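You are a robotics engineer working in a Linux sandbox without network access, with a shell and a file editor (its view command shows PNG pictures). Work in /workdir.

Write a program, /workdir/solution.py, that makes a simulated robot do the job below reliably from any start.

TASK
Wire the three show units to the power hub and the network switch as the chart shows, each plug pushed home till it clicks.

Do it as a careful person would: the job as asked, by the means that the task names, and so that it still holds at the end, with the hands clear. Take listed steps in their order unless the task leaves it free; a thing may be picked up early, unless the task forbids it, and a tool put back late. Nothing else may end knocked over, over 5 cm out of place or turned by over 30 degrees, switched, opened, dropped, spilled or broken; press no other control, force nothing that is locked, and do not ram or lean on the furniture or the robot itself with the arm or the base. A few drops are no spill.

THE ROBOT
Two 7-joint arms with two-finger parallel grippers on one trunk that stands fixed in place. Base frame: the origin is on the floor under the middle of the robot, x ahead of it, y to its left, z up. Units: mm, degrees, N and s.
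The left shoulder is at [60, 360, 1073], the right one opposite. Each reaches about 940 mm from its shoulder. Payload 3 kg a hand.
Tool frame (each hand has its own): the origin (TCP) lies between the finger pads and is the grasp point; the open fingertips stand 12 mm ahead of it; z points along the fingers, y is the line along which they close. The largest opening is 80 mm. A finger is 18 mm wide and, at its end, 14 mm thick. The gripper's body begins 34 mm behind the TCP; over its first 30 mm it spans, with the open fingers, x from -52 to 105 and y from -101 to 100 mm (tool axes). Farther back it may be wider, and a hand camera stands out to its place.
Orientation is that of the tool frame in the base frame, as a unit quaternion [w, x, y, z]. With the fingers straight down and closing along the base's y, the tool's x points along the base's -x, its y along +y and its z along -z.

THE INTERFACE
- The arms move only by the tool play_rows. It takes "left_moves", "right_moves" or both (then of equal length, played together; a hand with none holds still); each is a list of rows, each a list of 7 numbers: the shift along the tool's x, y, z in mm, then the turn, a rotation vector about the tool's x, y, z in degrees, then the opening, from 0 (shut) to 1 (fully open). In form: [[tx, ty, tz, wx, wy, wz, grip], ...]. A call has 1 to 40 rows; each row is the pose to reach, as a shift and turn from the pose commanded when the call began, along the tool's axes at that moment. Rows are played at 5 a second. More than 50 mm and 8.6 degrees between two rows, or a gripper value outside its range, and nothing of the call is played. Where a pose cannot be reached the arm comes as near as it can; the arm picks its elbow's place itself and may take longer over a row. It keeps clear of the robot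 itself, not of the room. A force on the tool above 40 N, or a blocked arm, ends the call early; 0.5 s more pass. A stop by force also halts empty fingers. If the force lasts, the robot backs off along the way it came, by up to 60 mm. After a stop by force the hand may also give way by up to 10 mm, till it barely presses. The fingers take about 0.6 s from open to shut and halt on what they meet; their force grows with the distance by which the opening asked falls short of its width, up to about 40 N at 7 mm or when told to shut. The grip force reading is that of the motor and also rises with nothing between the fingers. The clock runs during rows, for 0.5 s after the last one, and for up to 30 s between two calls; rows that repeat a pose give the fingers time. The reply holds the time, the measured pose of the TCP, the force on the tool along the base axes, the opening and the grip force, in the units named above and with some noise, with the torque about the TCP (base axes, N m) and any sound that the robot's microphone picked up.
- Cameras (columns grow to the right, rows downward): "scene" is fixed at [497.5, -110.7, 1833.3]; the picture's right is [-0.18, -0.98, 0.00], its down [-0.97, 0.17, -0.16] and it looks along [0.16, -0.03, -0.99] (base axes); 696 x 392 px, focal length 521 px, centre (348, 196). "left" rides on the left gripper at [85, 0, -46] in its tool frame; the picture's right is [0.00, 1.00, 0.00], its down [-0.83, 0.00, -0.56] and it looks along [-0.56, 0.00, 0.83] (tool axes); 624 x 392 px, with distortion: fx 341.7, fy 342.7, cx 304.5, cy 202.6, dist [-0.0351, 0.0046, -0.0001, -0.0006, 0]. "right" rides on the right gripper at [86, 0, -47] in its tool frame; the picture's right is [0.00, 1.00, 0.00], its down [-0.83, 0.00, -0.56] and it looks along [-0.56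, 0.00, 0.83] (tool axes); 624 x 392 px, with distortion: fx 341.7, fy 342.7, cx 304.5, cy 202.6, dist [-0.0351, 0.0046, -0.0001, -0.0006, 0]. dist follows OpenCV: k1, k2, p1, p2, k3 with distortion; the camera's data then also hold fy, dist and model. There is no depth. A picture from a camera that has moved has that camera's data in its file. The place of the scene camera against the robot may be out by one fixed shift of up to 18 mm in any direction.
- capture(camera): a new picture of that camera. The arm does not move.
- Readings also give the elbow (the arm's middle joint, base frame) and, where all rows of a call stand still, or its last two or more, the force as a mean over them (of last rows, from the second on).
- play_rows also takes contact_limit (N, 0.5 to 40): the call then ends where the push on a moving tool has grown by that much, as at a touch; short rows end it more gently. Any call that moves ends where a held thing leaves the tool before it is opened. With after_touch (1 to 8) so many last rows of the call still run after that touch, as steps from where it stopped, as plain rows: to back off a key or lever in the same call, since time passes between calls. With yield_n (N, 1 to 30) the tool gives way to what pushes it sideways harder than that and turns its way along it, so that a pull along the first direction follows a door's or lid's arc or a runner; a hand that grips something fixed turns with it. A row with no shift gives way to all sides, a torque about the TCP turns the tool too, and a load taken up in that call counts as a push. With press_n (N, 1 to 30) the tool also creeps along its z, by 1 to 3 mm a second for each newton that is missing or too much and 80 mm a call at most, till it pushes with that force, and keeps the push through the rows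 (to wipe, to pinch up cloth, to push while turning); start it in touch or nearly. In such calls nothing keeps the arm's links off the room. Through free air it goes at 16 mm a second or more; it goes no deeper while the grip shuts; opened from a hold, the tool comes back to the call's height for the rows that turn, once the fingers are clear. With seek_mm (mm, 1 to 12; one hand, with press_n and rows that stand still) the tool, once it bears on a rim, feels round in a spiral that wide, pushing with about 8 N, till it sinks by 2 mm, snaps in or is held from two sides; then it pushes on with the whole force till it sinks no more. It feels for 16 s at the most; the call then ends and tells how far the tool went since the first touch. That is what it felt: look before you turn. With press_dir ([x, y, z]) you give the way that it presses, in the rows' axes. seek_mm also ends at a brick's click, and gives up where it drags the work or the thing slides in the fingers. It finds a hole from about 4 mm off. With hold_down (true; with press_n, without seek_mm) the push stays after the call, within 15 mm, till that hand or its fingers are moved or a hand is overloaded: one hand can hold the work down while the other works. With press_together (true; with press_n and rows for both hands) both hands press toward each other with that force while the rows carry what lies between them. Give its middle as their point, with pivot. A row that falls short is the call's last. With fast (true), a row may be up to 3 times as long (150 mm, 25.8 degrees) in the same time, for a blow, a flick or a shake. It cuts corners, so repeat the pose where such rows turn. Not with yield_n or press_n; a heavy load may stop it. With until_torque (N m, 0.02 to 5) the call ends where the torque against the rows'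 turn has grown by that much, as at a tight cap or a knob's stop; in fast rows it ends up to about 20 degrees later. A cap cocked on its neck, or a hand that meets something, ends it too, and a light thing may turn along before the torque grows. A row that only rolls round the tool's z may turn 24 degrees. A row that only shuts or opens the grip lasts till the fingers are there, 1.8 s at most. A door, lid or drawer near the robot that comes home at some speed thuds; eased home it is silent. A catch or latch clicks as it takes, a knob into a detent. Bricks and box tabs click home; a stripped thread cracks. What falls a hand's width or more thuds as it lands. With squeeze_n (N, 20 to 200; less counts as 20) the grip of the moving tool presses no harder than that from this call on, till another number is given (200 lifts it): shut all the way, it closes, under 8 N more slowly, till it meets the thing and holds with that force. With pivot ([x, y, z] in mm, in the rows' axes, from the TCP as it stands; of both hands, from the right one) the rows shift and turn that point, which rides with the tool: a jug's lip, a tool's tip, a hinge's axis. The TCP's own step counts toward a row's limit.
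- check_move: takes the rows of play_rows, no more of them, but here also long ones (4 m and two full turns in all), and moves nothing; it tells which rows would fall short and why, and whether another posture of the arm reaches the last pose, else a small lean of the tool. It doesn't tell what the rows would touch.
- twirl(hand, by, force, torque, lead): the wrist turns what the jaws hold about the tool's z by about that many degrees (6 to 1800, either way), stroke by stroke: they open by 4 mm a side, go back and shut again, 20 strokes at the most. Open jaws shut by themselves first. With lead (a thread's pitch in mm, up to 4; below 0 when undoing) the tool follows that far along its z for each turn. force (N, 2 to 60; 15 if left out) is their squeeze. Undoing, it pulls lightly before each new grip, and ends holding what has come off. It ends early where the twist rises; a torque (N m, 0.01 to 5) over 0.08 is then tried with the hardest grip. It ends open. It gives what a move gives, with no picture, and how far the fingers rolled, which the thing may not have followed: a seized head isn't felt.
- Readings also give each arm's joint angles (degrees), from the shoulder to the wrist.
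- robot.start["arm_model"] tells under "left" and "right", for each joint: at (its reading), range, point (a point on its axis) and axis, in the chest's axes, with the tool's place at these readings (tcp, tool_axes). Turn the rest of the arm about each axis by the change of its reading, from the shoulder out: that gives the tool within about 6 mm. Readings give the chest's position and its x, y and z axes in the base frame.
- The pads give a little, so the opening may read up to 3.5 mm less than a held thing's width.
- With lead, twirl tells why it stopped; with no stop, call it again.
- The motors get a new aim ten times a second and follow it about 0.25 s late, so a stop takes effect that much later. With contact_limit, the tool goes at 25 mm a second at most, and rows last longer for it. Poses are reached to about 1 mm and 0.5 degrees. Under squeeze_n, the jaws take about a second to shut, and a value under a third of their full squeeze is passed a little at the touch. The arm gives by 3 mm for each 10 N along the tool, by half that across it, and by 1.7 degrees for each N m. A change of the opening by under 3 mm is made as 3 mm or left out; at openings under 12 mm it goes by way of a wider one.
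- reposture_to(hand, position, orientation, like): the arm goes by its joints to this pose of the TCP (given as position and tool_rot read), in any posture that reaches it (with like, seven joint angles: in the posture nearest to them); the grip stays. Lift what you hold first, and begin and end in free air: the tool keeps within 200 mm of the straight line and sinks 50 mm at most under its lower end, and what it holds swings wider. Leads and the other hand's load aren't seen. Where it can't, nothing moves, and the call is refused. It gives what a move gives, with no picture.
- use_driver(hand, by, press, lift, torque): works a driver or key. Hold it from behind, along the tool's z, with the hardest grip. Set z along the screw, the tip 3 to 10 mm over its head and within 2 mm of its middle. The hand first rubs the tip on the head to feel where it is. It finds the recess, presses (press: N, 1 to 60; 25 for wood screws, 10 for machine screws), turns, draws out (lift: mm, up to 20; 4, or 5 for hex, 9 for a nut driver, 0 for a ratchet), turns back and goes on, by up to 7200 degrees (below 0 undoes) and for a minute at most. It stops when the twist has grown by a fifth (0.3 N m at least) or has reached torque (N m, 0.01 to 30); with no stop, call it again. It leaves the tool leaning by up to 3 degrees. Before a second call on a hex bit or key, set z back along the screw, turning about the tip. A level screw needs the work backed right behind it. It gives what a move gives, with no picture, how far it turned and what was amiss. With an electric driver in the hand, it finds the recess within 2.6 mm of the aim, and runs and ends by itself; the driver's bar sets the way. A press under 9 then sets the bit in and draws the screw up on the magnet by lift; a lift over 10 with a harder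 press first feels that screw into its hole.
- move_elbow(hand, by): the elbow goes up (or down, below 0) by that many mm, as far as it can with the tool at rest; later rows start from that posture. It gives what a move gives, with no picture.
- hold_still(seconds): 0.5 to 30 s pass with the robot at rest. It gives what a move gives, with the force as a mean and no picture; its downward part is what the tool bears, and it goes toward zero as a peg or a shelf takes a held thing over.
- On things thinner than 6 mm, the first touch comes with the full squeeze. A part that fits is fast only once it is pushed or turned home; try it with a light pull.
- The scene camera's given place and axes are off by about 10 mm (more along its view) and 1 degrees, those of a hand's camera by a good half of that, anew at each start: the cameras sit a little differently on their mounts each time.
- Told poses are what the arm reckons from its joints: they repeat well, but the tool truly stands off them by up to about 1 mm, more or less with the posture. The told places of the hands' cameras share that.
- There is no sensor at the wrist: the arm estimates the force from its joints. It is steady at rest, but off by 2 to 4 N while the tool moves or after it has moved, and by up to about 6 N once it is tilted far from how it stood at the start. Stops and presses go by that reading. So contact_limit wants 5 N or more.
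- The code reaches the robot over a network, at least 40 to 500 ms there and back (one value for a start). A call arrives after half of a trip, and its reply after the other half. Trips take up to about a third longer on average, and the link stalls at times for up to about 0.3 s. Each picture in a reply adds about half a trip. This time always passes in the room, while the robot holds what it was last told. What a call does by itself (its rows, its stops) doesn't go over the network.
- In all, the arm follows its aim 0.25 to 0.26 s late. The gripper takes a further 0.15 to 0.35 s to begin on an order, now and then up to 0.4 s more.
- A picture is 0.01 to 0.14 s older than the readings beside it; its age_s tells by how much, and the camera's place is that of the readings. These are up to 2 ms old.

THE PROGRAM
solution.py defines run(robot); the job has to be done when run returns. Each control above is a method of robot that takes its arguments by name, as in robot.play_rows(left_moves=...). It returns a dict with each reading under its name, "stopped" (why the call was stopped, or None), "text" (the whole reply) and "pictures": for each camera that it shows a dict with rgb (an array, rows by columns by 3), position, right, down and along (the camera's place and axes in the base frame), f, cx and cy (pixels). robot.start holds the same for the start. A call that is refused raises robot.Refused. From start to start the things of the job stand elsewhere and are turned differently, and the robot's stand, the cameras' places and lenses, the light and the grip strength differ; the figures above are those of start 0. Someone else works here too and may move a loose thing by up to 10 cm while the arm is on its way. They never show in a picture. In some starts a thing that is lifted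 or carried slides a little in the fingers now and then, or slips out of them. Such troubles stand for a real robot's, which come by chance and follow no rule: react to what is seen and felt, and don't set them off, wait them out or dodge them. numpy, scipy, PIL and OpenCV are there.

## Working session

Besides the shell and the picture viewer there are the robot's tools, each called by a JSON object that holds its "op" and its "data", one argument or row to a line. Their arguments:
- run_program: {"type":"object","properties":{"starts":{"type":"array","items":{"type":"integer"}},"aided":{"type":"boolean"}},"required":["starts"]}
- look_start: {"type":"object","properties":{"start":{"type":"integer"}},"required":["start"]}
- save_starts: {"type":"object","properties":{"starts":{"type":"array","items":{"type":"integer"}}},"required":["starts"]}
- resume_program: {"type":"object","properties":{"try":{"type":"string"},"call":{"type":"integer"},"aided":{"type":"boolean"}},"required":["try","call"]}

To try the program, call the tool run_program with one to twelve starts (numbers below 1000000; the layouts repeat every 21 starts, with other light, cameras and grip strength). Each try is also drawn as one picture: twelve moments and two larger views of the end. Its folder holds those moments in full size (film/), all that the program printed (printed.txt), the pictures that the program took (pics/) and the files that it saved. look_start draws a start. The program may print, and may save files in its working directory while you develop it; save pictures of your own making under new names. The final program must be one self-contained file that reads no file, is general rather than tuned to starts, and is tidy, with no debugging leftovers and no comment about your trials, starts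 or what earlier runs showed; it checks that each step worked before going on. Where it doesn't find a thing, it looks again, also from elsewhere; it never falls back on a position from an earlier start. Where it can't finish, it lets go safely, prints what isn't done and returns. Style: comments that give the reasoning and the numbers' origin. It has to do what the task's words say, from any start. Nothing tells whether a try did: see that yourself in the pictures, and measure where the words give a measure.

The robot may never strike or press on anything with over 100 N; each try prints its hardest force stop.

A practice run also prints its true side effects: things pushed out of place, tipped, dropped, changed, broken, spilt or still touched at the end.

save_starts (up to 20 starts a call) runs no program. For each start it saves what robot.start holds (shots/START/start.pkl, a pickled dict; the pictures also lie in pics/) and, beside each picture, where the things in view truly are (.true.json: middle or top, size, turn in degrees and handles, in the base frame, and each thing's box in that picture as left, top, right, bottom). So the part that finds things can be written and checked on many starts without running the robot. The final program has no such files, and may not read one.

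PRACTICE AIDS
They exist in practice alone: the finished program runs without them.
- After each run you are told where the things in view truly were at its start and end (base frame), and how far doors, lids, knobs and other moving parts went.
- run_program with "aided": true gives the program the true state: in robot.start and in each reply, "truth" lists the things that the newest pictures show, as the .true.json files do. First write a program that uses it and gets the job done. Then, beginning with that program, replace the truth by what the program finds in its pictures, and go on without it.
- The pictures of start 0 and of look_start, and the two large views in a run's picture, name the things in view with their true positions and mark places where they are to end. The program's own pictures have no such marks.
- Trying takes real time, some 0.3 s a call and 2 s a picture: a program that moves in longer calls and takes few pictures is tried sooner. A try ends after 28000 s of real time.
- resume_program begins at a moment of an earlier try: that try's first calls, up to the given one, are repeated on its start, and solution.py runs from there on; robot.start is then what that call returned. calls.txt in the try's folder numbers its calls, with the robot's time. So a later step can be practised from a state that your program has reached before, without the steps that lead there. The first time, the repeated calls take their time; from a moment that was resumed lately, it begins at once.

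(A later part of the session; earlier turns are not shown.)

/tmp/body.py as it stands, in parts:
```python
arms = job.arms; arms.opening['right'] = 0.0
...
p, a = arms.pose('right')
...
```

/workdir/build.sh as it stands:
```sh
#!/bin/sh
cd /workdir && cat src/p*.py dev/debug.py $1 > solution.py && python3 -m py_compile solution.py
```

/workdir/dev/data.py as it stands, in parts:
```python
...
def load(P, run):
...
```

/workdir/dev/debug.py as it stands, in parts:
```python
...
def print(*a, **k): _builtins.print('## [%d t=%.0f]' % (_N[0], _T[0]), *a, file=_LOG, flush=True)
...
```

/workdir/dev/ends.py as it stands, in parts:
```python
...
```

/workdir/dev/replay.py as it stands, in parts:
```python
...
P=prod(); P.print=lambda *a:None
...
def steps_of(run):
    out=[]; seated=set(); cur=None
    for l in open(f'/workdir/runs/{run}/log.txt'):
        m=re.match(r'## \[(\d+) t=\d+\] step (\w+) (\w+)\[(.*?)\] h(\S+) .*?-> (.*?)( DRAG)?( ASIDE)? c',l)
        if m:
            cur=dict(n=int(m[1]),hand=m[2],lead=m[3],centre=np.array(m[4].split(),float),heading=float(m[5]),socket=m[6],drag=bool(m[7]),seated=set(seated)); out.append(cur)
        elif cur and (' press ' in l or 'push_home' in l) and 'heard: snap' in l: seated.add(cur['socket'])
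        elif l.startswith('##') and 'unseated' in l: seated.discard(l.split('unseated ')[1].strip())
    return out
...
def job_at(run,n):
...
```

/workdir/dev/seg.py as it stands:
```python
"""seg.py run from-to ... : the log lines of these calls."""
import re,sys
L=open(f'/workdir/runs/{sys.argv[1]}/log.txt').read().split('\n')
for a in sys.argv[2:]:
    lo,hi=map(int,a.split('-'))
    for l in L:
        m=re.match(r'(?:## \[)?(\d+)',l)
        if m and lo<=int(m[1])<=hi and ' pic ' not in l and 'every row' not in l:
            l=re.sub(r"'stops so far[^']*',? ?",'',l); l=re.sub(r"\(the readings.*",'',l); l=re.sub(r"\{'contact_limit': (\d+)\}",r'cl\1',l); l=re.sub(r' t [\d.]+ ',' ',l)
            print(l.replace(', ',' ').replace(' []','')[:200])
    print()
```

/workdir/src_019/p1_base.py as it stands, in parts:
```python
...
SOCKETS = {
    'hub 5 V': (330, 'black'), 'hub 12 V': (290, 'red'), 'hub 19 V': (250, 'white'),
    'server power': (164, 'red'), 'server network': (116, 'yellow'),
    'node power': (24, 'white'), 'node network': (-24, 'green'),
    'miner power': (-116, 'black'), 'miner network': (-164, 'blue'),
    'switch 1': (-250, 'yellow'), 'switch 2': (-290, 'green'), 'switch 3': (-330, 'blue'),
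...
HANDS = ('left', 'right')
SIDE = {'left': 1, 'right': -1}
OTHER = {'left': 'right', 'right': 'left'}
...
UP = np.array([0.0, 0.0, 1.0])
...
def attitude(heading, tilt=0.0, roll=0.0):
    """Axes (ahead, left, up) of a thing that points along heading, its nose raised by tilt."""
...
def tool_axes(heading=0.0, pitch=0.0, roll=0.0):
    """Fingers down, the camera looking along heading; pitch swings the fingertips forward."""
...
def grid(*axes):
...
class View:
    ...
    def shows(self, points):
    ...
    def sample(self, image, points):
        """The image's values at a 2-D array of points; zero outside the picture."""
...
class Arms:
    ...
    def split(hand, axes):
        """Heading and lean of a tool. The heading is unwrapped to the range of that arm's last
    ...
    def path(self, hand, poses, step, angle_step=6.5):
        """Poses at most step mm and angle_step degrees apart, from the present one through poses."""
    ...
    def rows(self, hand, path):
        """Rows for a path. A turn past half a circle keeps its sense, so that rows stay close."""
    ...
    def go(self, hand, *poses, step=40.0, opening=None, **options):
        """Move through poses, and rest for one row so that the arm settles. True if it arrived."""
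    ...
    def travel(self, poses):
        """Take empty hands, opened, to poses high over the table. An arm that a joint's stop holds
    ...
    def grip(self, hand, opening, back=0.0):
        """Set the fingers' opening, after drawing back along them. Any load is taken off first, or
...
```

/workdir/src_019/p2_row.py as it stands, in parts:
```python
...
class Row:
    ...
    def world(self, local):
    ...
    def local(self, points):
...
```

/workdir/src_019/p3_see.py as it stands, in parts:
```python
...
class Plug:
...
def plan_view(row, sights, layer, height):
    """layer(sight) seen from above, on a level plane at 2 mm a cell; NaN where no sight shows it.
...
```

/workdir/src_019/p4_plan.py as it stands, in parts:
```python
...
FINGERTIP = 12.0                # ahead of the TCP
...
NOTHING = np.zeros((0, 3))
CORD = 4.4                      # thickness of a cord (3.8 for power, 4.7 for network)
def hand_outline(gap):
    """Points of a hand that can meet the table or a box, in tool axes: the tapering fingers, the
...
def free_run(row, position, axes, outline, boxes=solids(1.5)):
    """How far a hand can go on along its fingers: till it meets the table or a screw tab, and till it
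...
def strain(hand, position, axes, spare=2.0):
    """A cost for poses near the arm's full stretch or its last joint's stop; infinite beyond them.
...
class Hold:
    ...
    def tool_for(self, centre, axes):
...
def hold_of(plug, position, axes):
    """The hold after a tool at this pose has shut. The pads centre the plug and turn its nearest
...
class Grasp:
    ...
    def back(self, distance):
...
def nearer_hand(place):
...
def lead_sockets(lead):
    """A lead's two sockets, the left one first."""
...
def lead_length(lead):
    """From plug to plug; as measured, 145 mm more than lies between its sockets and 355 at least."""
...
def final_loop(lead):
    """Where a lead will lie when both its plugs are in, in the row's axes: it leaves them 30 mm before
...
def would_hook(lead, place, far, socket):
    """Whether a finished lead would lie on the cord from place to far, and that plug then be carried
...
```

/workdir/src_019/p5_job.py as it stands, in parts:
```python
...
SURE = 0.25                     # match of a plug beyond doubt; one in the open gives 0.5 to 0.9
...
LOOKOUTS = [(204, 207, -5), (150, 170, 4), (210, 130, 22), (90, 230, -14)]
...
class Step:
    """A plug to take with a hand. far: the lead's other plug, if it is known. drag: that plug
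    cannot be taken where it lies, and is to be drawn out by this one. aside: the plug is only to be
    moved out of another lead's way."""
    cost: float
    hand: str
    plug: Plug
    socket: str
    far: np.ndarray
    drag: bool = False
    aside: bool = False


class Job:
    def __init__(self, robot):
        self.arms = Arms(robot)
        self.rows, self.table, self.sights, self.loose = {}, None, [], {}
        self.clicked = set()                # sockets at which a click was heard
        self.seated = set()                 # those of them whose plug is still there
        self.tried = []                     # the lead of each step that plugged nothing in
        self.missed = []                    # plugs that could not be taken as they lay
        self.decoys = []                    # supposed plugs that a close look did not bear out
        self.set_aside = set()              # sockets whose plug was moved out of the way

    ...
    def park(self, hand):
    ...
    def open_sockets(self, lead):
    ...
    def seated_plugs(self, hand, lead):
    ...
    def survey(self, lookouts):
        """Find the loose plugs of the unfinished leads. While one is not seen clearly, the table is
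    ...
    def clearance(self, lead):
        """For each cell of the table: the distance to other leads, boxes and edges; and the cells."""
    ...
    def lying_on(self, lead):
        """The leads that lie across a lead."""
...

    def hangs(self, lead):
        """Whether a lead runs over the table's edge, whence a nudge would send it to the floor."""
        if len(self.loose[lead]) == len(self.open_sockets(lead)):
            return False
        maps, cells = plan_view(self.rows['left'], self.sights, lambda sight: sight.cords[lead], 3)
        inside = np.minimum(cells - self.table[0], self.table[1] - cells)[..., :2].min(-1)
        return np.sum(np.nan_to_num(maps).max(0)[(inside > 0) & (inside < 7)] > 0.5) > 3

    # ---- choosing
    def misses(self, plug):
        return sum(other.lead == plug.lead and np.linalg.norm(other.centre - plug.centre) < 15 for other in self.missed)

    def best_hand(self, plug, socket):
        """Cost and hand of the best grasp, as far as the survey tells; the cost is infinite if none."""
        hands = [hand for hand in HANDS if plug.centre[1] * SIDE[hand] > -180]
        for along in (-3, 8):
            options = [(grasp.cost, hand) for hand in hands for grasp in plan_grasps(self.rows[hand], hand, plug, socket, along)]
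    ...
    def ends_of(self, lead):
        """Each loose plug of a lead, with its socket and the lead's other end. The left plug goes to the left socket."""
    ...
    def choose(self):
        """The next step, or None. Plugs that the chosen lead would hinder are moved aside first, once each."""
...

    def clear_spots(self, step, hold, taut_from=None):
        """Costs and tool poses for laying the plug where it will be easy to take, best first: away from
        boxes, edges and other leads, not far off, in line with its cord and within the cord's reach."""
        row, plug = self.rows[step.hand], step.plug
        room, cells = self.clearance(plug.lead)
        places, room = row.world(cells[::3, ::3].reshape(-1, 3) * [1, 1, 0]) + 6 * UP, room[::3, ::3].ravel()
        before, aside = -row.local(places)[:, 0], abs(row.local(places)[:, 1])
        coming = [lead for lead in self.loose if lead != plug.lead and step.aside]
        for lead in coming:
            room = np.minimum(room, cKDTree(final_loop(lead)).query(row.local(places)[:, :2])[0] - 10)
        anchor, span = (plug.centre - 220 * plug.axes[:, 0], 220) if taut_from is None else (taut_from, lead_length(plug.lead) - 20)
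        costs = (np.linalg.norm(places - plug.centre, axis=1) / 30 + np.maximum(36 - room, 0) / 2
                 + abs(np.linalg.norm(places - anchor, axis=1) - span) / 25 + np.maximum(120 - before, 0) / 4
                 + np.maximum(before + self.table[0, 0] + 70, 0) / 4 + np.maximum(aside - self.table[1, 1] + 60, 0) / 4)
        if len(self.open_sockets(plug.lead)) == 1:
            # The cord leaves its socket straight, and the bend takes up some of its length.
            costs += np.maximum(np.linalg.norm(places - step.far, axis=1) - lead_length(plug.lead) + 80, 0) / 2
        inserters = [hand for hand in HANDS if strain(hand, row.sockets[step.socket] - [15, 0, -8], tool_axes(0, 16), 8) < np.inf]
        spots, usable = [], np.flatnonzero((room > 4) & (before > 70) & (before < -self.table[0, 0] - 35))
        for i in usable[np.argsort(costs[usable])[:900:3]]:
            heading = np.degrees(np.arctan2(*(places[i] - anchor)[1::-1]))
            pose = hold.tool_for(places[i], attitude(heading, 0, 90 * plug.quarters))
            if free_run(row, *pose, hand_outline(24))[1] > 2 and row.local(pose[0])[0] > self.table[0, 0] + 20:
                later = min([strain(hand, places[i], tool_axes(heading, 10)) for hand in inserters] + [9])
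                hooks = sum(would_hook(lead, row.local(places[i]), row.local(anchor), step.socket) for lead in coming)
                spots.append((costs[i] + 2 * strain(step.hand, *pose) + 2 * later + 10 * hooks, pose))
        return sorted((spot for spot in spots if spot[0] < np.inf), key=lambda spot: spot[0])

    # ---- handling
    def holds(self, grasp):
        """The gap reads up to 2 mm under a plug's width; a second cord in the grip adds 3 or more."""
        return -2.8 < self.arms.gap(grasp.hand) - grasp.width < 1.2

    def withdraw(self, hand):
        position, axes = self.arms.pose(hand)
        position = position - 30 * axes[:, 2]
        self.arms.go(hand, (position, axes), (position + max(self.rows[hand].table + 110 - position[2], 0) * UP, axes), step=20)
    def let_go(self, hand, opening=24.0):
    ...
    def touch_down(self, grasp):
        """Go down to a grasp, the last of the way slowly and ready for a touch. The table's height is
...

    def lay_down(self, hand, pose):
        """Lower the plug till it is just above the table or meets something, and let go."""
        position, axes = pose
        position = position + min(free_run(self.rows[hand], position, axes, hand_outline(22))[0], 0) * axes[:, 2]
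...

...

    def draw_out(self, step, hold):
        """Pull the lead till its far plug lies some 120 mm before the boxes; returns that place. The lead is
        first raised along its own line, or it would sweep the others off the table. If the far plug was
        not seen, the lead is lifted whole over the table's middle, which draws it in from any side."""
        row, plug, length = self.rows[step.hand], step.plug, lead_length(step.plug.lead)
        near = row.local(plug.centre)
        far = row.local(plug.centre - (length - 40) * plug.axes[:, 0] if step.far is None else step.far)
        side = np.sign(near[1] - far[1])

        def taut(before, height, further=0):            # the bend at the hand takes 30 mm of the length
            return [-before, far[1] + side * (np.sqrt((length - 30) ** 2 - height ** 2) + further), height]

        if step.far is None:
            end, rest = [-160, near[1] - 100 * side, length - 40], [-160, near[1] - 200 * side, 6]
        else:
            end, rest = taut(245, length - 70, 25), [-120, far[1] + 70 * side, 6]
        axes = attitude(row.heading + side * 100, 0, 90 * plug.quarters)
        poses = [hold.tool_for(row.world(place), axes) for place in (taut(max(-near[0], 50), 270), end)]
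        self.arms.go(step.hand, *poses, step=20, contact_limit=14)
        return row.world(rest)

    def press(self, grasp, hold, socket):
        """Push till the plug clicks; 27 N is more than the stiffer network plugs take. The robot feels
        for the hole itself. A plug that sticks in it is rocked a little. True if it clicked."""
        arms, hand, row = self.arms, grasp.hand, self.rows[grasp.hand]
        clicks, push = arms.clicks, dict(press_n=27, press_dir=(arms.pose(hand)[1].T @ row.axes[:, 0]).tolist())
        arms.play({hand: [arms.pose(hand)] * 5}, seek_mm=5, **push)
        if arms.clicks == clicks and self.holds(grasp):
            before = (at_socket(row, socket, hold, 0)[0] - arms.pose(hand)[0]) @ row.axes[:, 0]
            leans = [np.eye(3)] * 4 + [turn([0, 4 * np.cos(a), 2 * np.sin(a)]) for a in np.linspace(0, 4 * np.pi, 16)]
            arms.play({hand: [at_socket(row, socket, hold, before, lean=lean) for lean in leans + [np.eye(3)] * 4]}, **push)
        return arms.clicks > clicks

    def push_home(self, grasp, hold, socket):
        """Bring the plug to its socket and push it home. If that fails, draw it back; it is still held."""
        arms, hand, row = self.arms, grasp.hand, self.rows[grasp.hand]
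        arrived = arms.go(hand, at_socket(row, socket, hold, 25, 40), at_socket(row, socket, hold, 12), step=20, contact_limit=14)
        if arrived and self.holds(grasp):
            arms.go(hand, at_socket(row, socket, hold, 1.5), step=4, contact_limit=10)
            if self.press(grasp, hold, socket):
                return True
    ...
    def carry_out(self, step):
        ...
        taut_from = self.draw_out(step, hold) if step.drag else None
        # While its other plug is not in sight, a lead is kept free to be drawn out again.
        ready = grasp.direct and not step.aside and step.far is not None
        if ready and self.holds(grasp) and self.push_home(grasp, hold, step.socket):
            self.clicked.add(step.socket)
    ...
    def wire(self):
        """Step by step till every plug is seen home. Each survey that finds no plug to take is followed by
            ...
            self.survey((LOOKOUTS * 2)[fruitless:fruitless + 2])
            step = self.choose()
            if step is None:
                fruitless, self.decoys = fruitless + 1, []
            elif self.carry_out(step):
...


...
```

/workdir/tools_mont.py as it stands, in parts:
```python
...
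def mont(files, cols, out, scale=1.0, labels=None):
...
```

```bash
cd /workdir && ls runs/020_start165/pics | tr '\n' ' '; cut -c1-220 runs/020_start165/log.txt | grep -v pic; python3 - <<'EOF'
import cv2,glob,sys
sys.path.insert(0,'/workdir')
from tools_mont import mont
f=sorted(glob.glob('/workdir/runs/020_start165/pics/*_left.png'))[1:]
mont([cv2.imread(x)[::-1,::-1].copy() for x in f],3,'/workdir/v/a.png',0.8,[x[-12:] for x in f])
EOF
```

```text
267_scene.json 267_scene.png 268_left.json 268_left.png 270_scene.json 270_scene.png 271_left.json 271_left.png 273_scene.json 273_scene.png 274_left.json 274_left.png 276_scene.json 276_scene.png 277_left.json 277_left.png 279_scene.json 279_scene.png 280_left.json 280_left.png 282_scene.json 282_scene.png 283_left.json 283_left.png 285_scene.json 285_scene.png 286_left.json 286_left.png 1 _run left  t 422.3 [599.4, 60.3, 959.8] F [0.9, 1.0, -1.1] gap 79.9 ['stops so far: 1, the hardest at 40 N']
4 _run right {'contact_limit': 14} t 427.9 [649.7, -419.9, 978.0] F [-2.0, 1.0, 0.9] gap 13.0 ['stops so far: 1, the hardest at 40 N']
7 _run right {'contact_limit': 14} t 433.8 [662.2, -495.8, 893.7] F [-2.3, 1.8, 2.1] gap 13.0 ['stops so far: 1, the hardest at 40 N']
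10 _run right {'contact_limit': 14} t 439.6 [674.7, -571.8, 807.7] F [-2.6, 2.0, 0.3] gap 13.0 ['stops so far: 1, the hardest at 40 N']
13 _run right {'contact_limit': 7} t 442.9 [673.1, -573.9, 756.6] F [-0.9, 1.7, -0.5] gap 13.0 ['stops so far: 1, the hardest at 40 N']
16 _run right  t 444.8 [673.2, -573.9, 756.7] F [-0.8, 1.6, -0.5] gap 24.0 ['stops so far: 1, the hardest at 40 N']
19 withdraw right  t 447.1 [674.5, -568.4, 850.1] F [-1.9, 1.8, -0.4] gap 24.0 ['heard: thud, thud', 'stops so far: 1, the hardest at 40 N']
## [21 t=447] END real 407 cpu 1
```

View /workdir/v/a.png

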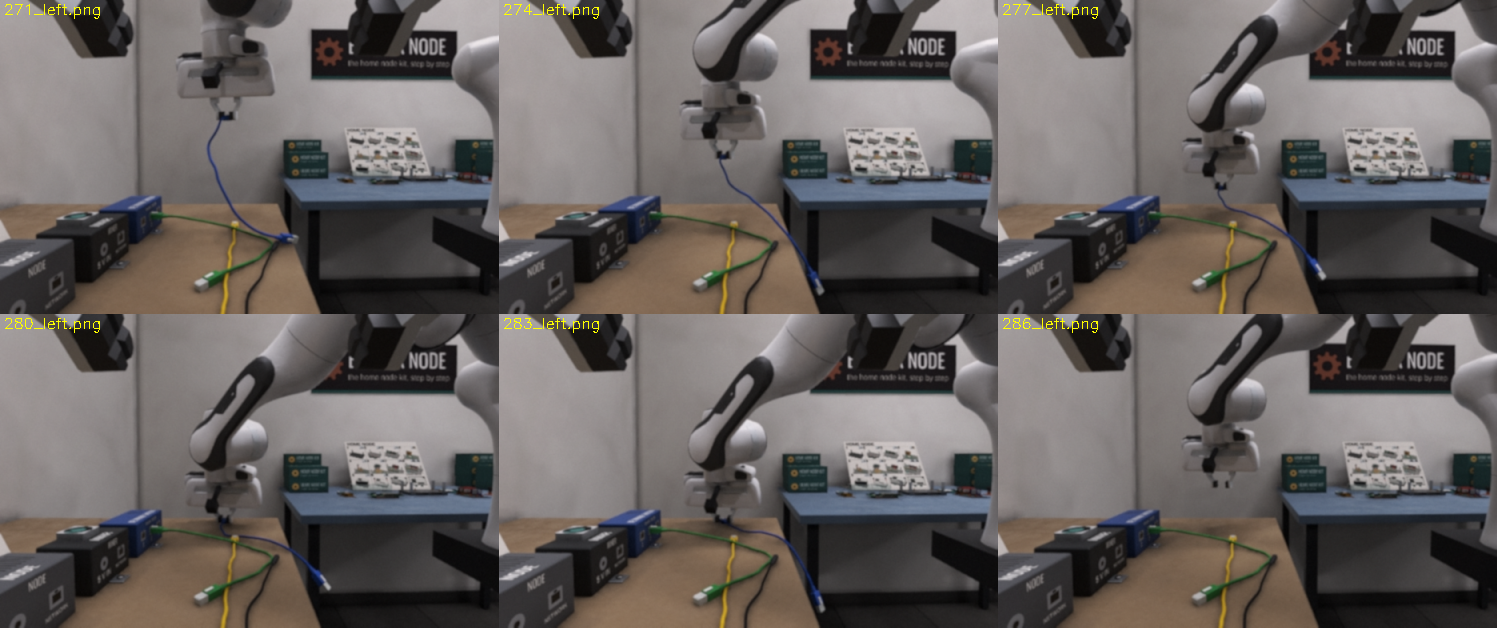

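```bash
cd /workdir/dev && V=1 python3 t16.py 019_start172:275 2>&1 | cut -c1-200; python3 t16.py 019_start172:43 019_start172:275 019_start172:322 019_start172:393 019_start172:464 019_start172:487 | grep -v was; cp ../v/a.png ../v/b.png; python3 ends.py 019_start172
```

```text
019_start172:275 was black hub 5 V
   yellow [(-224, 279), (-147, -229)] under {'blue', 'white'} way []
   blue [(-131, -441), (-202, -104)] under {'black'} way [(np.float64(2.5), 'switch 1'), (np.float64(10.5), 'miner power')]
   white [(-131, 422), (-223, 66)] under {'black'} way []
   black [(-203, 243), (-95, -331)] under {'blue'} way []
   late {'yellow': 29.4, 'blue': 31.9, 'white': 16.7, 'black': 16.4}
  -> left black[596.8 142.7 744.9] h107 t0.0 r0 m0.67 -> hub 5 V c1.8
   late {'yellow': 42.4, 'green': 5.7, 'blue': 27.1, 'red*': 3.6, 'white': 38.8, 'black': 43.6}
  -> left red[626.6 309.9 744.9] h112 t0.0 r0 m0.81 -> hub 12 V DRAG c0.3
   late {'yellow': 29.4, 'blue': 31.9, 'white': 16.7, 'black': 16.4}
  -> left black[596.8 142.7 744.9] h107 t0.0 r0 m0.67 -> hub 5 V c1.8
   late {'yellow': 36.2, 'blue': 12.5, 'white': 8.7, 'black': -17.1}
  -> right black[606.7 -259.3 744.9] h-104 t0.0 r0 m0.70 -> miner power c0.2
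   late {'yellow': 20.3, 'blue': 11.8}
  -> right yellow[653.6 -327.8 744.9] h-80 t0.0 r0 m0.59 -> switch 1 ASIDE c0.2
   late {'yellow': 15.8}
  -> left yellow[578.4 178.6 744.9] h101 t0.0 r0 m0.59 -> server network c0.9
   late {'yellow': -16.3}
  -> right yellow[613.9 -390.5 744.9] h-92 t0.0 r0 m0.61 -> switch 1 c0.2
```

View /workdir/v/b.png

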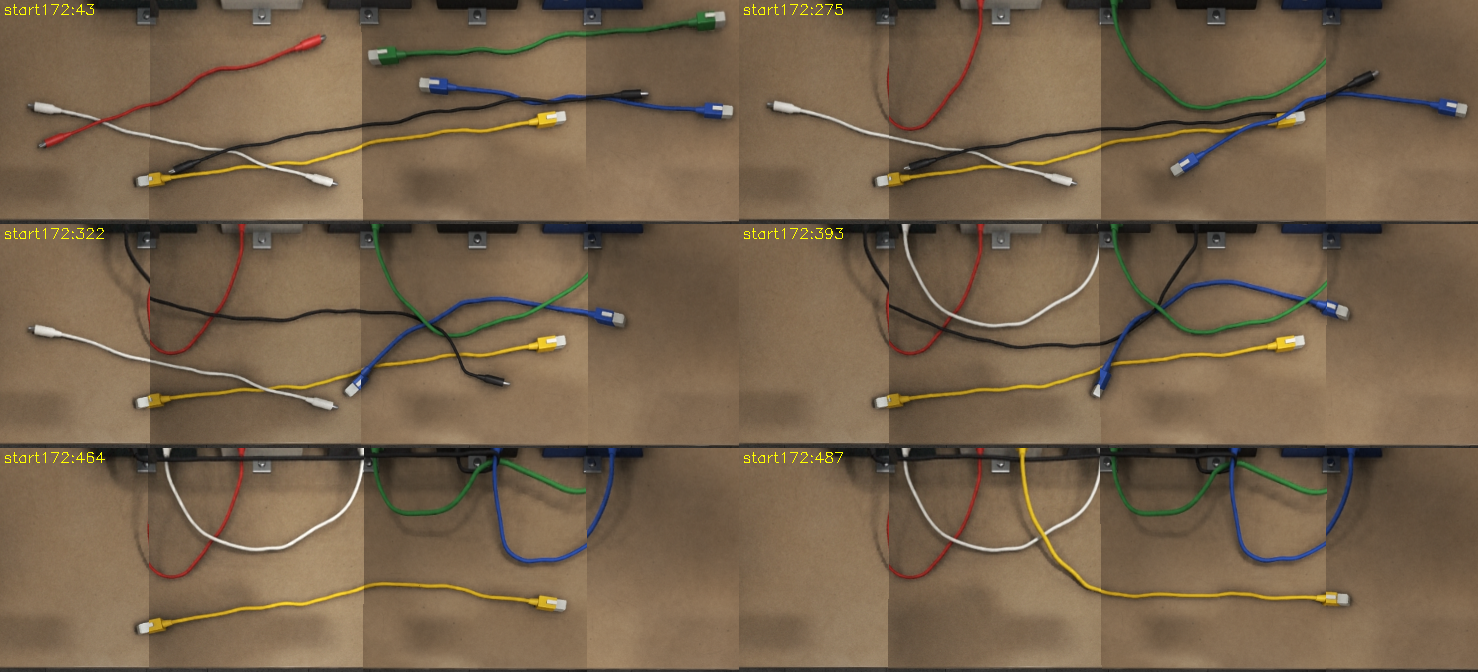

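View /workdir/v/a.png

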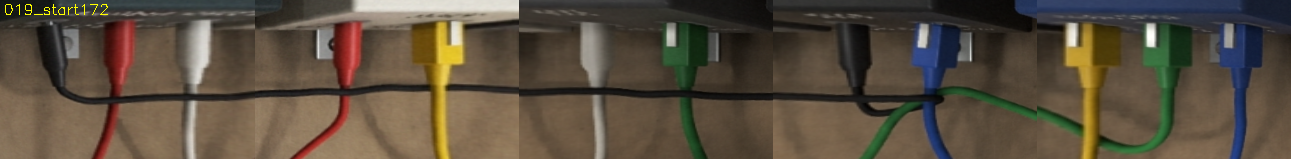

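```bash
cd /workdir && python3 - <<'EOF'
import re
p='src/p5_job.py'; s=open(p).read()
def rep(a,b):
    global s
    assert s.count(a)==1,(s.count(a),a); s=s.replace(a,b)
rep('''    drag: bool = False
    aside: bool = False

''','''    drag: bool = False
    aside: bool = False

    @property
    def far_end(self):
        """far, or else where it would be if the lead lay nearly straight."""
        straight = self.plug.centre - (lead_length(self.plug.lead) - 40) * self.plug.axes[:, 0]
        return straight if self.far is None else self.far

''')
a=s.index('    def hangs(self, lead):'); b=s.index('    # ---- choosing')
s=s[:a]+'''    def course(self, lead):
        """The points of the table at which a lead is seen, in the row's axes."""
        maps, cells = plan_view(self.rows['left'], self.sights, lambda sight: sight.cords[lead], 3)
        return cells[np.nan_to_num(maps).max(0) > 0.5]

    def at_edge(self, points):
        return points[np.minimum(points - self.table[0], self.table[1] - points)[:, :2].min(1) < 7]

    def hangs(self, lead):
        """Whether a lead's plug hangs over the table's edge, whence a nudge may send it to the floor."""
        missing = sum(plug.match > SURE for plug in self.loose[lead]) < len(self.open_sockets(lead))
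        return missing and len(self.at_edge(self.course(lead))) > 3

'''+s[b:]
a=s.index('    def clear_spots('); b=s.index('    # ---- handling')
s=s[:a]+'''    def clear_spots(self, step, hold, taut_from=None):
        """Costs and tool poses for laying the plug where it will be easy to take, best first: away from
        boxes, edges and other leads, and not far off. The cord is springy. A loose lead is therefore laid
        straight from its other end, which slack would push away. One that is plugged in rests in an arc,
        70 mm short of its length and with the plug 38 degrees off the chord; bent harder, it springs back."""
        row, plug, length = self.rows[step.hand], step.plug, lead_length(step.plug.lead)
        room, cells = self.clearance(plug.lead)
        places, room = cells[::3, ::3].reshape(-1, 3) + 3 * UP, room[::3, ::3].ravel()
        coming = [lead for lead in self.loose if lead != plug.lead and step.aside]
        for lead in coming:
            room = np.minimum(room, cKDTree(final_loop(lead)).query(places[:, :2])[0] - 10)
        start, anchor = row.local(plug.centre), row.local(step.far_end if taut_from is None else taut_from)
        tied, chords = len(self.open_sockets(plug.lead)) == 1, places - anchor
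        span = length - 70 if tied else np.linalg.norm(start - anchor) if taut_from is None else length - 20
        slack, before = span - np.linalg.norm(chords, axis=1), -places[:, 0]
        headings = row.heading + np.degrees(np.arctan2(chords[:, 1], chords[:, 0])) - 38 * tied * np.sign(chords[:, 1])
        costs = (np.linalg.norm(places - start, axis=1) / 30 + np.maximum(36 - room, 0) / 2
                 + np.maximum(slack / 12, -slack / (3 if tied else 25)) + np.maximum(120 - before, 0) / 4
                 + np.maximum(before + self.table[0, 0] + 70, 0) / 4 + np.maximum(abs(places[:, 1]) - self.table[1, 1] + 60, 0) / 4)
        # Carried across a lead that lies on it, it would be wound round that lead.
        on_top = cKDTree(np.concatenate([NOTHING] + [self.course(lead) for lead in self.lying_on(plug.lead)])[:, :2])
        inserters = [hand for hand in HANDS if strain(hand, row.sockets[step.socket] - [15, 0, -8], tool_axes(0, 16), 8) < np.inf]
        spots, usable = [], np.flatnonzero((room > 4) & (before > 70) & (before < -self.table[0, 0] - 35))
        for i in usable[np.argsort(costs[usable])[:900:3]]:
            place = row.world(places[i])
            pose = hold.tool_for(place, attitude(headings[i], 0, 90 * plug.quarters))
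            if free_run(row, *pose, hand_outline(24))[1] > 2 and row.local(pose[0])[0] > self.table[0, 0] + 20:
                later = min([strain(hand, place, tool_axes(headings[i], 10)) for hand in inserters] + [9])
                hooks = sum(would_hook(lead, places[i], anchor, step.socket) for lead in coming)
                wound = taut_from is None and on_top.query(np.linspace(start, places[i], 60)[:, :2])[0].min() < 3
                spots.append((costs[i] + 2 * strain(step.hand, *pose) + 2 * later + 10 * hooks + 6 * wound, pose))
        return sorted((spot for spot in spots if spot[0] < np.inf), key=lambda spot: spot[0])

'''+s[b:]
a=s.index('    def draw_out('); b=s.index('    def press(')
s=s[:a]+'''    def draw_out(self, step, hold):
        """Pull the lead till its far plug lies some 120 mm before the boxes; returns that place. The lead is
        first raised along its own line, or it would sweep the others off the table. If the far plug was not
        seen, the lead is lifted whole, which draws it in from any side, and paid out toward its socket."""
        row, plug, length = self.rows[step.hand], step.plug, lead_length(step.plug.lead)
        near, far = row.local(plug.centre), row.local(step.far_end)
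        side = np.sign(near[1] - far[1])

        def taut(before, start, height):                # the bend at the hand takes 30 mm of the length
            return [-before, start + side * np.sqrt((length - 30) ** 2 - height ** 2), height]

        places, rest = [taut(max(-near[0], 50), far[1], 270)], far[1] + 70 * side
        if step.far is None:
            side, top = (1 if step.socket == lead_sockets(plug.lead)[0] else -1), min(length + 10, 550)
            # The hand reaches 100 mm past the row's middle at that height, and the far plug hangs 60 behind it.
            above = SIDE[step.hand] * max(SIDE[step.hand] * (SOCKETS[step.socket][0] - side * (length - 130)), -100)
            rest = above - 60 * side
            places += [[-120, places[0][1], top], [-120, above, top], taut(120, rest, 0.65 * length)]
        else:
            places.append(taut(245, far[1] + 25 * side, length - 70))
        axes = attitude(row.heading + side * 100, 0, 90 * plug.quarters)
        self.arms.go(step.hand, *[hold.tool_for(row.world(place), axes) for place in places], step=20, contact_limit=14)
        return row.world([-120, rest, 6])

    def haul_in(self, lead):
        """A lead that is plugged in at one end and hangs over the edge is taken by its cord, at another
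        point each time, and laid along the row. Only the survey shows that cord, so the jaws open wide."""
        course, (free,) = self.course(lead), self.open_sockets(lead)
        fixed = self.rows['left'].local(self.seated_plugs('left', lead)[0].centre) * [1, 1, 0]
        edge = min(self.at_edge(course), key=lambda point: np.linalg.norm(point - fixed))
        from_edge = np.linalg.norm(course - edge, axis=1) - 35 - 20 * (self.hauled.count(lead) % 3)
        outer, inner = (np.median(course[np.argsort(abs(from_edge - mm))[:12]], axis=0) * [1, 1, 0] for mm in (-15, 15))
        self.hauled.append(lead)
        point, side = (outer + inner) / 2, np.sign(SOCKETS[free][0] - fixed[1])
        hand = nearer_hand(self.rows['left'].world(point))
        row, chord = self.rows[hand], max(0.92 * np.linalg.norm(point - fixed), 120)     # some slack for the bend
        axes = tool_axes(row.heading + np.degrees(np.arctan2(*(inner - outer)[1::-1])))
        grasp = Grasp(hand, None, row.world(point + FINGERTIP * UP), axes, CORD, 26.0, CORD / 2, False, 0.0)
        self.park(OTHER[hand])
        self.arms.travel({hand: grasp.back(90)})
        self.touch_down(grasp)
        self.arms.grip(hand, 0.0, back=0.4)
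        if not self.holds(grasp):
            return self.let_go(hand, grasp.opening)
        place = fixed + [-115, side * np.sqrt(chord ** 2 - 115 ** 2), 0]
        raised = fixed + 0.4 * (point + place - 2 * fixed) + 0.5 * chord * UP            # within the chord's reach
        self.arms.go(hand, (row.world(raised), tool_axes(row.heading - 50 * side)), step=20, contact_limit=14)
        self.lay_down(hand, (row.world(place + FINGERTIP * UP), tool_axes(row.heading - 100 * side)))

'''+s[b:]
rep('''        # While its other plug is not in sight, a lead is kept free to be drawn out again.
        ready = grasp.direct and not step.aside and step.far is not None
''','''        # While its other plug is not in sight, a lead is kept free to be drawn out again, unless it may fall.
        ready = grasp.direct and not step.aside and (step.far is not None or self.hangs(seen.lead))
''')
rep('''            step = self.choose()
            if step is None:
                fruitless, self.decoys''','''            hanging = [lead for lead in self.loose
                       if self.seated_plugs('left', lead) and self.hauled.count(lead) < 6 and self.hangs(lead)]
            if hanging:
                self.haul_in(hanging[0])
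                continue
            step = self.choose()
            if step is None:
                fruitless, self.decoys''')
rep('''        self.set_aside = set() ''','''        self.hauled = []                    # the lead of each rescue from the table's edge
        self.set_aside = set() ''')
open(p,'w').write(s)
EOF
cat > dev/t32.py <<'EOF'
"""Old and new best lay-down spots drawn on the plan."""
from replay import *
import importlib.util, subprocess
from tools_mont import mont
ims=[];lab=[]
for a in sys.argv[1:]:
    run,n=a.split(':'); J,st=job_at(run,int(n)); row=J.rows[st.hand]
    L=open(f'/workdir/runs/{run}/log.txt').read(); seg=L[L.index(f'## [{n} '):]; seg=seg[:seg.index('] step',30)]
    m=re.search(r'measured \w+\[(.*?)\] h(\S+) t(\S+) r(\S+)',seg); plug=P.Plug(st.plug.lead,np.array(m[1].split(),float),*map(float,m.groups()[1:]))
    old=np.array(re.findall(r'(?:lay_down|turn_over) .*? t [\d.]+ \[(.*?)\] F',seg)[-1 if 'lay_down' in seg else 0].split(','),float)
    far=[e[2] for e in J.ends_of(plug.lead) if e[1]==st.socket][0]
    step=P.Step(0,st.hand,plug,st.socket,far,False,'ASIDE' in seg.split('\n')[0])
    hold=P.hold_of(plug,plug.centre+[0,0,8],P.tool_axes(plug.heading,10)); spots=J.clear_spots(step,hold)
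    O=[s.view for s in J.sights[:4]]; k=1.5
    xs=np.arange(10,-280,-k); ys=np.arange(550,-550,-k); cells=P.grid(xs,ys,[3]).reshape(len(xs),len(ys),3); pts=row.world(cells)
    best=np.argmin([np.where(v.shows(pts),np.linalg.norm(pts-v.origin,axis=-1),1e5) for v in O],axis=0)
    im=np.choose(best[...,None],[v.sample(v.rgb,pts) for v in O])[...,::-1].copy()
    px=lambda w:(int((550-row.local(w)[1])/k),int((10-row.local(w)[0])/k))
    cv2.circle(im,px(plug.centre),14,(255,255,255),1); cv2.circle(im,px(old),6,(255,0,255),2)
    c,(p,ax)=spots[0]; cv2.arrowedLine(im,px(p+25*ax[:,0]),px(p-25*ax[:,0]),(255,255,0),2)
    ims.append(im); lab.append(a[4:]+' c%.1f'%c+' A'*step.aside)
mont(ims,2,'/workdir/v/a.png',1,lab)
EOF
cd dev && python3 t32.py 019_start175:99 019_start165:182 019_start172:120 019_start172:299 017_start154:291 015_start125:270 016_start115:139 019_start165:43 019_start175:43 019_start175:279
```

```text
(no output)
```

View /workdir/v/a.png

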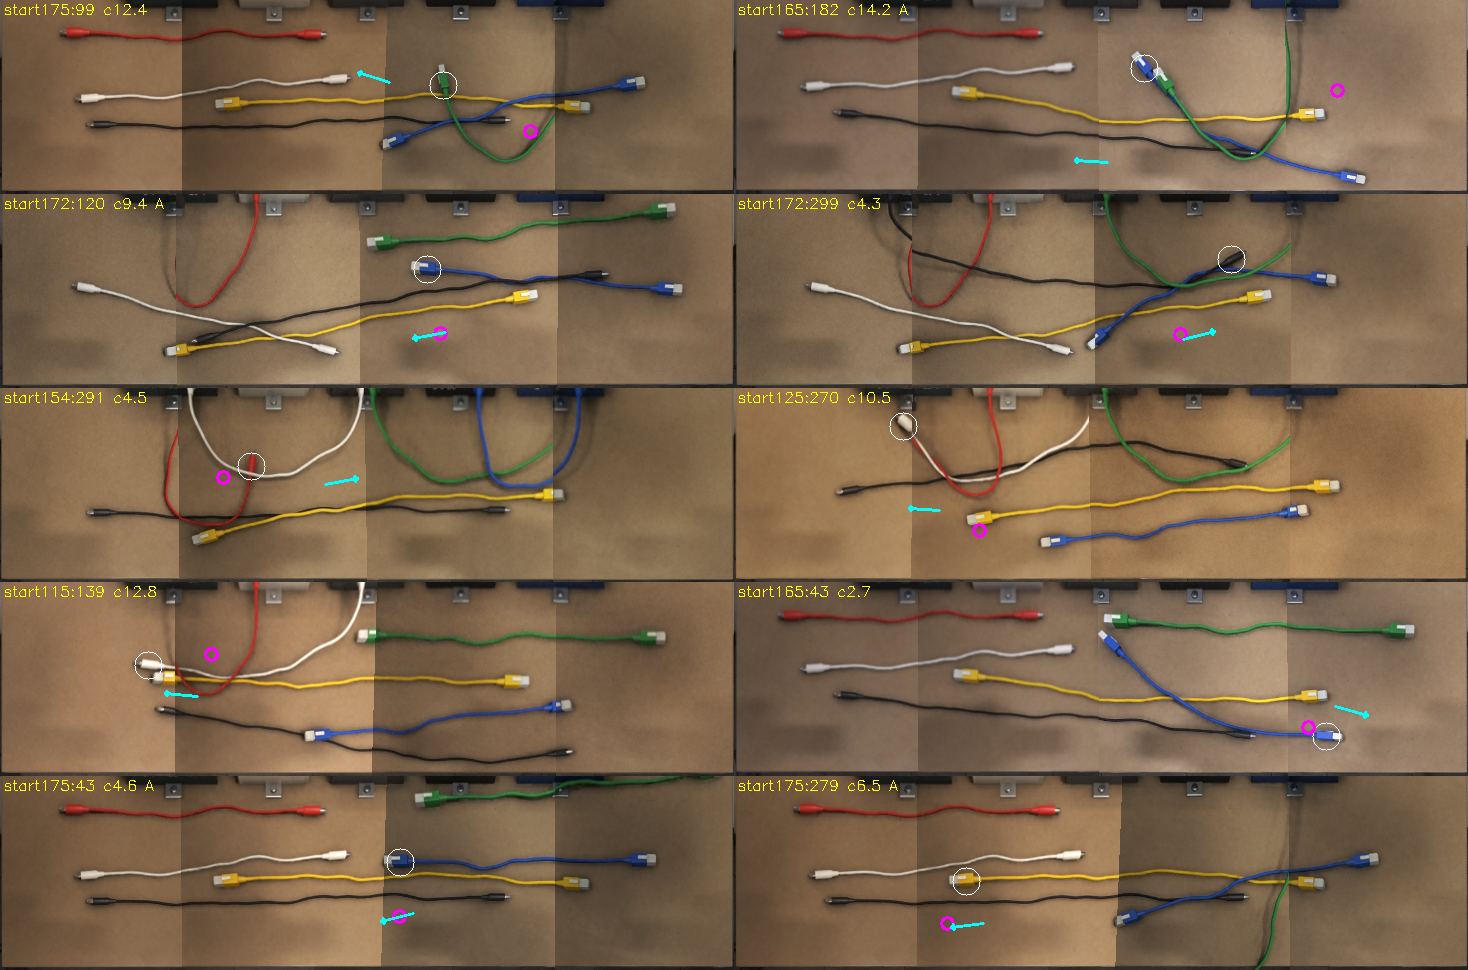

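```bash
cd /workdir && cat > /tmp/body.py <<'EOF'
global MAX_STEPS
MAX_STEPS = 3
job.find_sockets = lambda: None
job.clicked = {'switch 2'}; job.seated = {'switch 2'}; job.set_aside = set(SOCKETS)
try: job.wire()
except GiveUp as e: print(e)
job.survey(LOOKOUTS[:1]); job.choose()
EOF
python3 dev/mkexp.py 019_start175 /tmp/body.py
```

```text
(no output)
```

{"op": "resume_program", "data": {
  "try": "019_start175",
  "call": 279
}}

```text
start 175: the program ran to its end; ended at 687 s after 84 calls; force stops 1, the hardest at 40 N; side effects: none; picture: runs/021_start175/film.png
truly, at the start (base frame, mm): red power lead middle [758.0, 311.0, 743.0]; red power plug middle [760.0, 489.0, 745.0], turned 0.0 degrees; red power plug middle [757.0, 133.0, 745.0], turned 180.0 degrees; blue network lead middle [681.0, -180.0, 743.0]; blue network plug middle [682.0, -359.0, 746.0], turned -180.0 degrees; blue network plug middle [681.0, 0.0, 746.0], turned 0.0 degrees; white power lead middle [676.0, 281.0, 743.0]; white power plug middle [690.0, 96.0, 745.0], turned -176.0 degrees; white power plug middle [662.0, 466.0, 745.0], turned 4.0 degrees; yellow network lead middle [658.0, -3.0, 743.0]; yellow network plug middle [653.0, 254.0, 746.0], turned 5.0 degrees; yellow network plug middle [647.0, -260.0, 746.0], turned 177.0 degrees; black power lead middle [625.0, 153.0, 742.0]; black power plug middle [623.0, 449.0, 745.0], turned 1.0 degrees; black power plug middle [628.0, -143.0, 745.0], turned -179.0 degrees; green network lead middle [790.0, -253.0, 745.0]
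truly, at the end (base frame, mm): red power lead middle [758.0, 311.0, 743.0]; red power plug middle [760.0, 489.0, 745.0], turned 0.0 degrees; red power plug middle [757.0, 133.0, 745.0], turned 180.0 degrees; blue network lead middle [686.0, -217.0, 752.0]; blue network plug middle [689.0, -385.0, 746.0], turned -161.0 degrees; blue network plug middle [790.0, -114.0, 775.0], turned -90.0 degrees; white power lead middle [676.0, 281.0, 743.0]; white power plug middle [690.0, 96.0, 745.0], turned -176.0 degrees; white power plug middle [662.0, 466.0, 745.0], turned 4.0 degrees; yellow network lead middle [656.0, -3.0, 743.0]; yellow network plug middle [653.0, 254.0, 746.0], turned 5.0 degrees; yellow network plug middle [648.0, -261.0, 746.0], turned 178.0 degrees; black power lead middle [625.0, 146.0, 742.0]; black power plug middle [623.0, 442.0, 745.0], turned 1.0 degrees; black power plug middle [627.0, -149.0, 745.0], turned -178.0 degrees; green network lead middle [703.0, -103.0, 758.0]
```

```bash
cd /workdir && python3 dev/seg.py 021_start175 1-20; python3 dev/steps.py 021_start175; cat > dev/plans.py <<'EOF'
"""plans.py RUN : the plan view of each survey of a run (first four sights of each)."""
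from replay import *
from tools_mont import mont
ims=[];lab=[]
for a in sys.argv[1:]:
    run,*rng=a.split(':'); lo,hi=map(int,rng[0].split('-')) if rng else (0,1e9)
    views,rows,_=load(P,run); row=rows['left']; G=[]; prev=None
    for v in views:
        if v.who in('<listcomp>','picture_table'):
            if prev is None or v.n-prev>2: G.append([])
            G[-1].append(v); prev=v.n
    for O in G:
        if not lo<=O[0].n<=hi: continue
        O=O[:4]; k=1.5
        xs=np.arange(30,-310,-k); ys=np.arange(550,-550,-k); cells=P.grid(xs,ys,[3]).reshape(len(xs),len(ys),3); pts=row.world(cells)
        best=np.argmin([np.where(v.shows(pts),np.linalg.norm(pts-v.origin,axis=-1),1e5) for v in O],axis=0)
        ims.append(np.choose(best[...,None],[v.sample(v.rgb,pts) for v in O])[...,::-1].copy()); lab.append(f'{run[4:]} {O[0].n}')
mont(ims,2,'/workdir/v/a.png',1,lab)
EOF
cd dev; python3 plans.py 021_start175
```

```text
1 picture_table left+right  [596.3 189.3 945.6] F [-0.4 -1.3 0.2] gap 80.0 
4 picture_table left+right  [597.0 474.8 945.5] F [0.3 -0.3 -0.5] gap 80.0 
7 picture_table left+right  [650.4 475.8 909.2] F [0.4 -0.4 0.8] gap 80.0 
10 picture_table left+right  [649.4 190.2 909.6] F [1.2 -0.5 0.4] gap 80.0 
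13 park left  [597.2 475.0 948.4] F [0.8 -0.6 0.3] gap 80.0 
14 haul_in right  [567.6 -196.0 841.0] F [0.8 1.0 0.8] gap 79.4 
15 touch_down right  [568.3 -195.7 791.8] F [0.6 0.2 -0.1] gap 26.4 
16 touch_down right  [568.4 -195.3 773.9] F [-1.6 0.3 0.5] gap 26.4 
17 touch_down right cl8 [568.3 -195.5 752.6] F [-0.3 1.1 5.0] gap 26.4 
18 haul_in right  [568.3 -195.4 752.6] F [-0.4 0.2 1.4] gap 4.0 ['stopped in row 2 (right hand): the force on the tool passed its limit at 40 N 
19 haul_in right cl14 [654.5 -153.4 844.1] F [0.5 -1.0 -0.5] gap 4.0
20 lay_down right cl14 [676.2 -67.4 806.9] F [0.6 -0.9 0.0] gap 4.0

== 021_start175
  36 R green[552 41 745] h96 m0.66 -> node network | z749.0 t-9.9 r-17 m0.79 | p12 r-4 w14.0 q5.0 D c0.6 gap13.1 SNAP
  60 R blue[594 6 745] h110 m0.77 -> miner network | z746.1 t-2.3 r2 m0.85 | p8 r-0 w14.0 q5.0 D c0.0 gap13.1 touch:push_home SNAP
[78 t=680] too many steps failed
  84 R blue[690 -384 745] h-70 m0.76 -> switch 3
[84 t=686] END real 712 cpu 27Traceback (most recent call last):
  File "/workdir/dev/plans.py", line 7, in <module>
    views,rows,_=load(P,run); row=rows['left']; G=[]; prev=None
                 ~~~~^^^^^^^
  File "/workdir/dev/data.py", line 15, in load
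    assert len(pics) == len(d['views']), (len(pics), len(d['views']))
           ^^^^^^^^^^^^^^^^^^^^^^^^^^^^
AssertionError: (31, 30)
```

View /workdir/v/a.png

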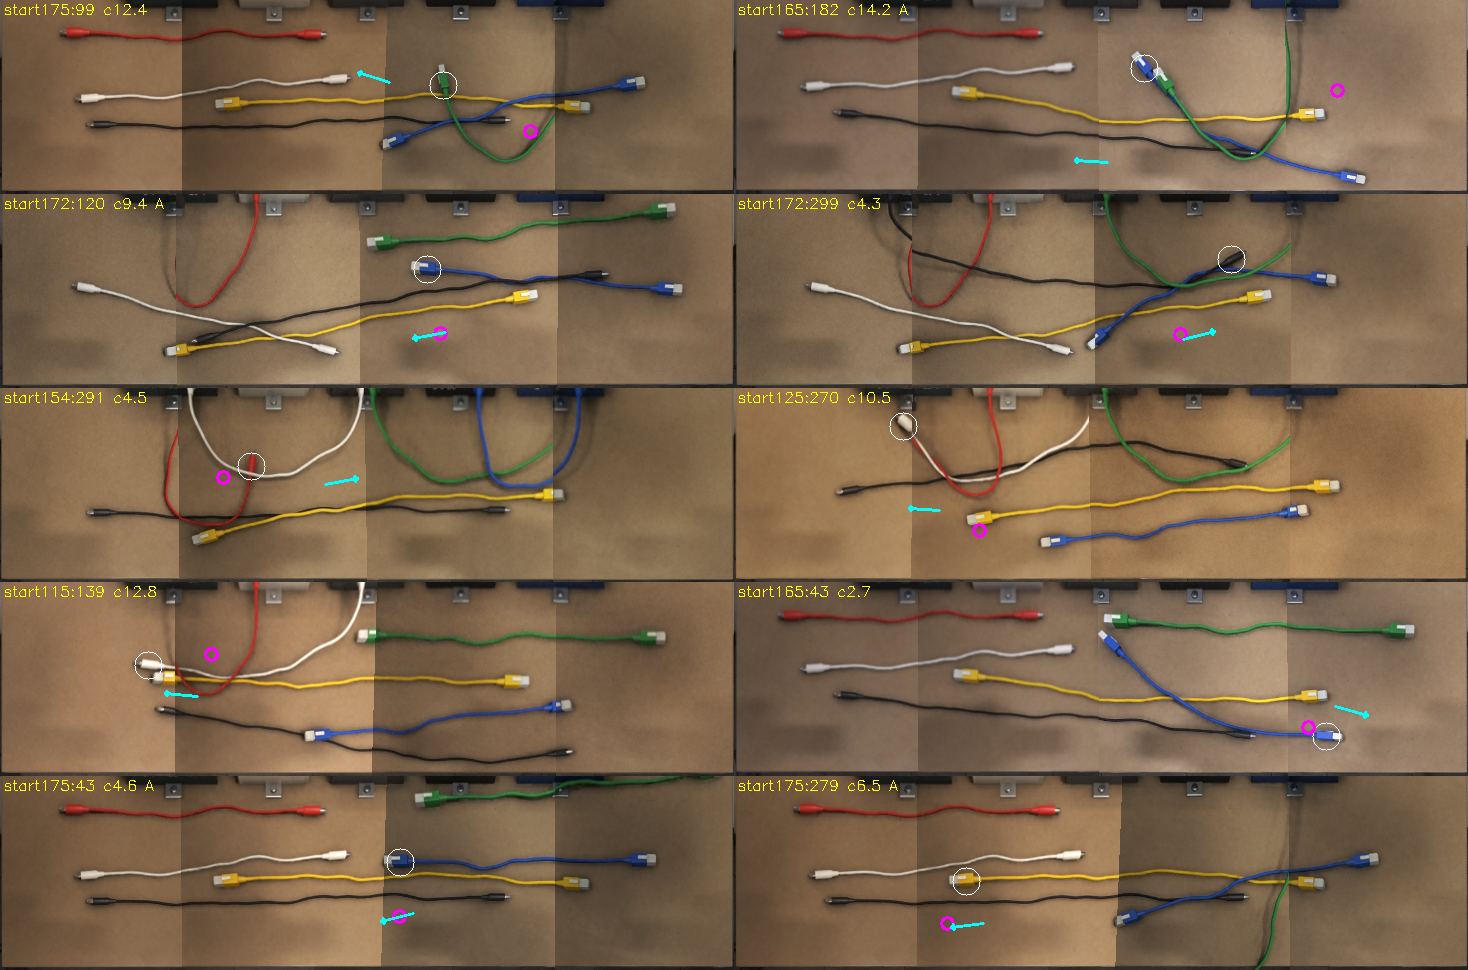

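```bash
cd /workdir && sed -i 's/^    assert len(pics) == len(d\[.views.\]).*/    pics = pics[len(pics) - len(d["views"]):]/' dev/data.py && python3 - <<'EOF'
p='/workdir/src/p5_job.py'; s=open(p).read()
a='''        self.arms.grip(hand, 0.0, back=0.4)
        if not self.holds(grasp):
            return self.let_go'''
assert a in s
s=s.replace(a,a.replace('0.4','1.0')); open(p,'w').write(s)
EOF
cat > /tmp/body.py <<'EOF'
global MAX_STEPS
MAX_STEPS = 4
job.find_sockets = lambda: None
job.clicked = {'switch 2'}; job.seated = {'switch 2'}; job.set_aside = {'miner network'}
try: job.wire()
except GiveUp as e: print(e)
job.survey(LOOKOUTS[:1]); job.choose()
EOF
python3 dev/mkexp.py 019_start165 /tmp/body.py
```

```text
(no output)
```

{"op": "resume_program", "data": {
  "try": "019_start165",
  "call": 212
}}

```text
start 165: the program ran to its end; ended at 648 s after 116 calls; force stops 1, the hardest at 40 N; side effects: none; picture: runs/022_start165/film.png
truly, at the start (base frame, mm): red power lead middle [758.0, 185.0, 743.0]; red power plug middle [758.0, 363.0, 745.0], turned 0.0 degrees; red power plug middle [758.0, 8.0, 745.0], turned -180.0 degrees; blue network lead middle [617.0, -268.0, 746.0]; blue network plug middle [579.0, -439.0, 747.0], turned 111.0 degrees; blue network plug middle [712.0, -120.0, 747.0], turned 46.0 degrees; white power lead middle [693.0, 144.0, 743.0]; white power plug middle [707.0, -41.0, 745.0], turned -176.0 degrees; white power plug middle [679.0, 330.0, 745.0], turned 4.0 degrees; yellow network lead middle [641.0, -159.0, 743.0]; yellow network plug middle [667.0, 96.0, 746.0], turned -5.0 degrees; yellow network plug middle [637.0, -416.0, 746.0], turned -176.0 degrees; black power lead middle [610.0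, -15.0, 742.0]; black power plug middle [638.0, 279.0, 745.0], turned -6.0 degrees; black power plug middle [581.0, -309.0, 745.0], turned 173.0 degrees; green network lead middle [742.0, -338.0, 743.0]
truly, at the end (base frame, mm): red power lead middle [758.0, 185.0, 743.0]; red power plug middle [758.0, 363.0, 745.0], turned 0.0 degrees; red power plug middle [758.0, 8.0, 745.0], turned -180.0 degrees; blue network lead middle [701.0, -344.0, 760.0]; blue network plug middle [790.0, -264.0, 775.0], turned -90.0 degrees; blue network plug middle [790.0, -430.0, 775.0], turned -90.0 degrees; white power lead middle [693.0, 144.0, 743.0]; white power plug middle [707.0, -41.0, 745.0], turned -176.0 degrees; white power plug middle [679.0, 330.0, 745.0], turned 4.0 degrees; yellow network lead middle [639.0, -156.0, 743.0]; yellow network plug middle [668.0, 99.0, 746.0], turned -6.0 degrees; yellow network plug middle [635.0, -413.0, 746.0], turned -177.0 degrees; black power lead middle [607.0, -15.0, 742.0]; black power plug middle [638.0, 279.0, 745.0], turned -6.0 degrees; black power plug middle [556.0, -305.0, 745.0], turned 160.0 degrees; green network lead middle [703.0, -255.0, 759.0]
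```

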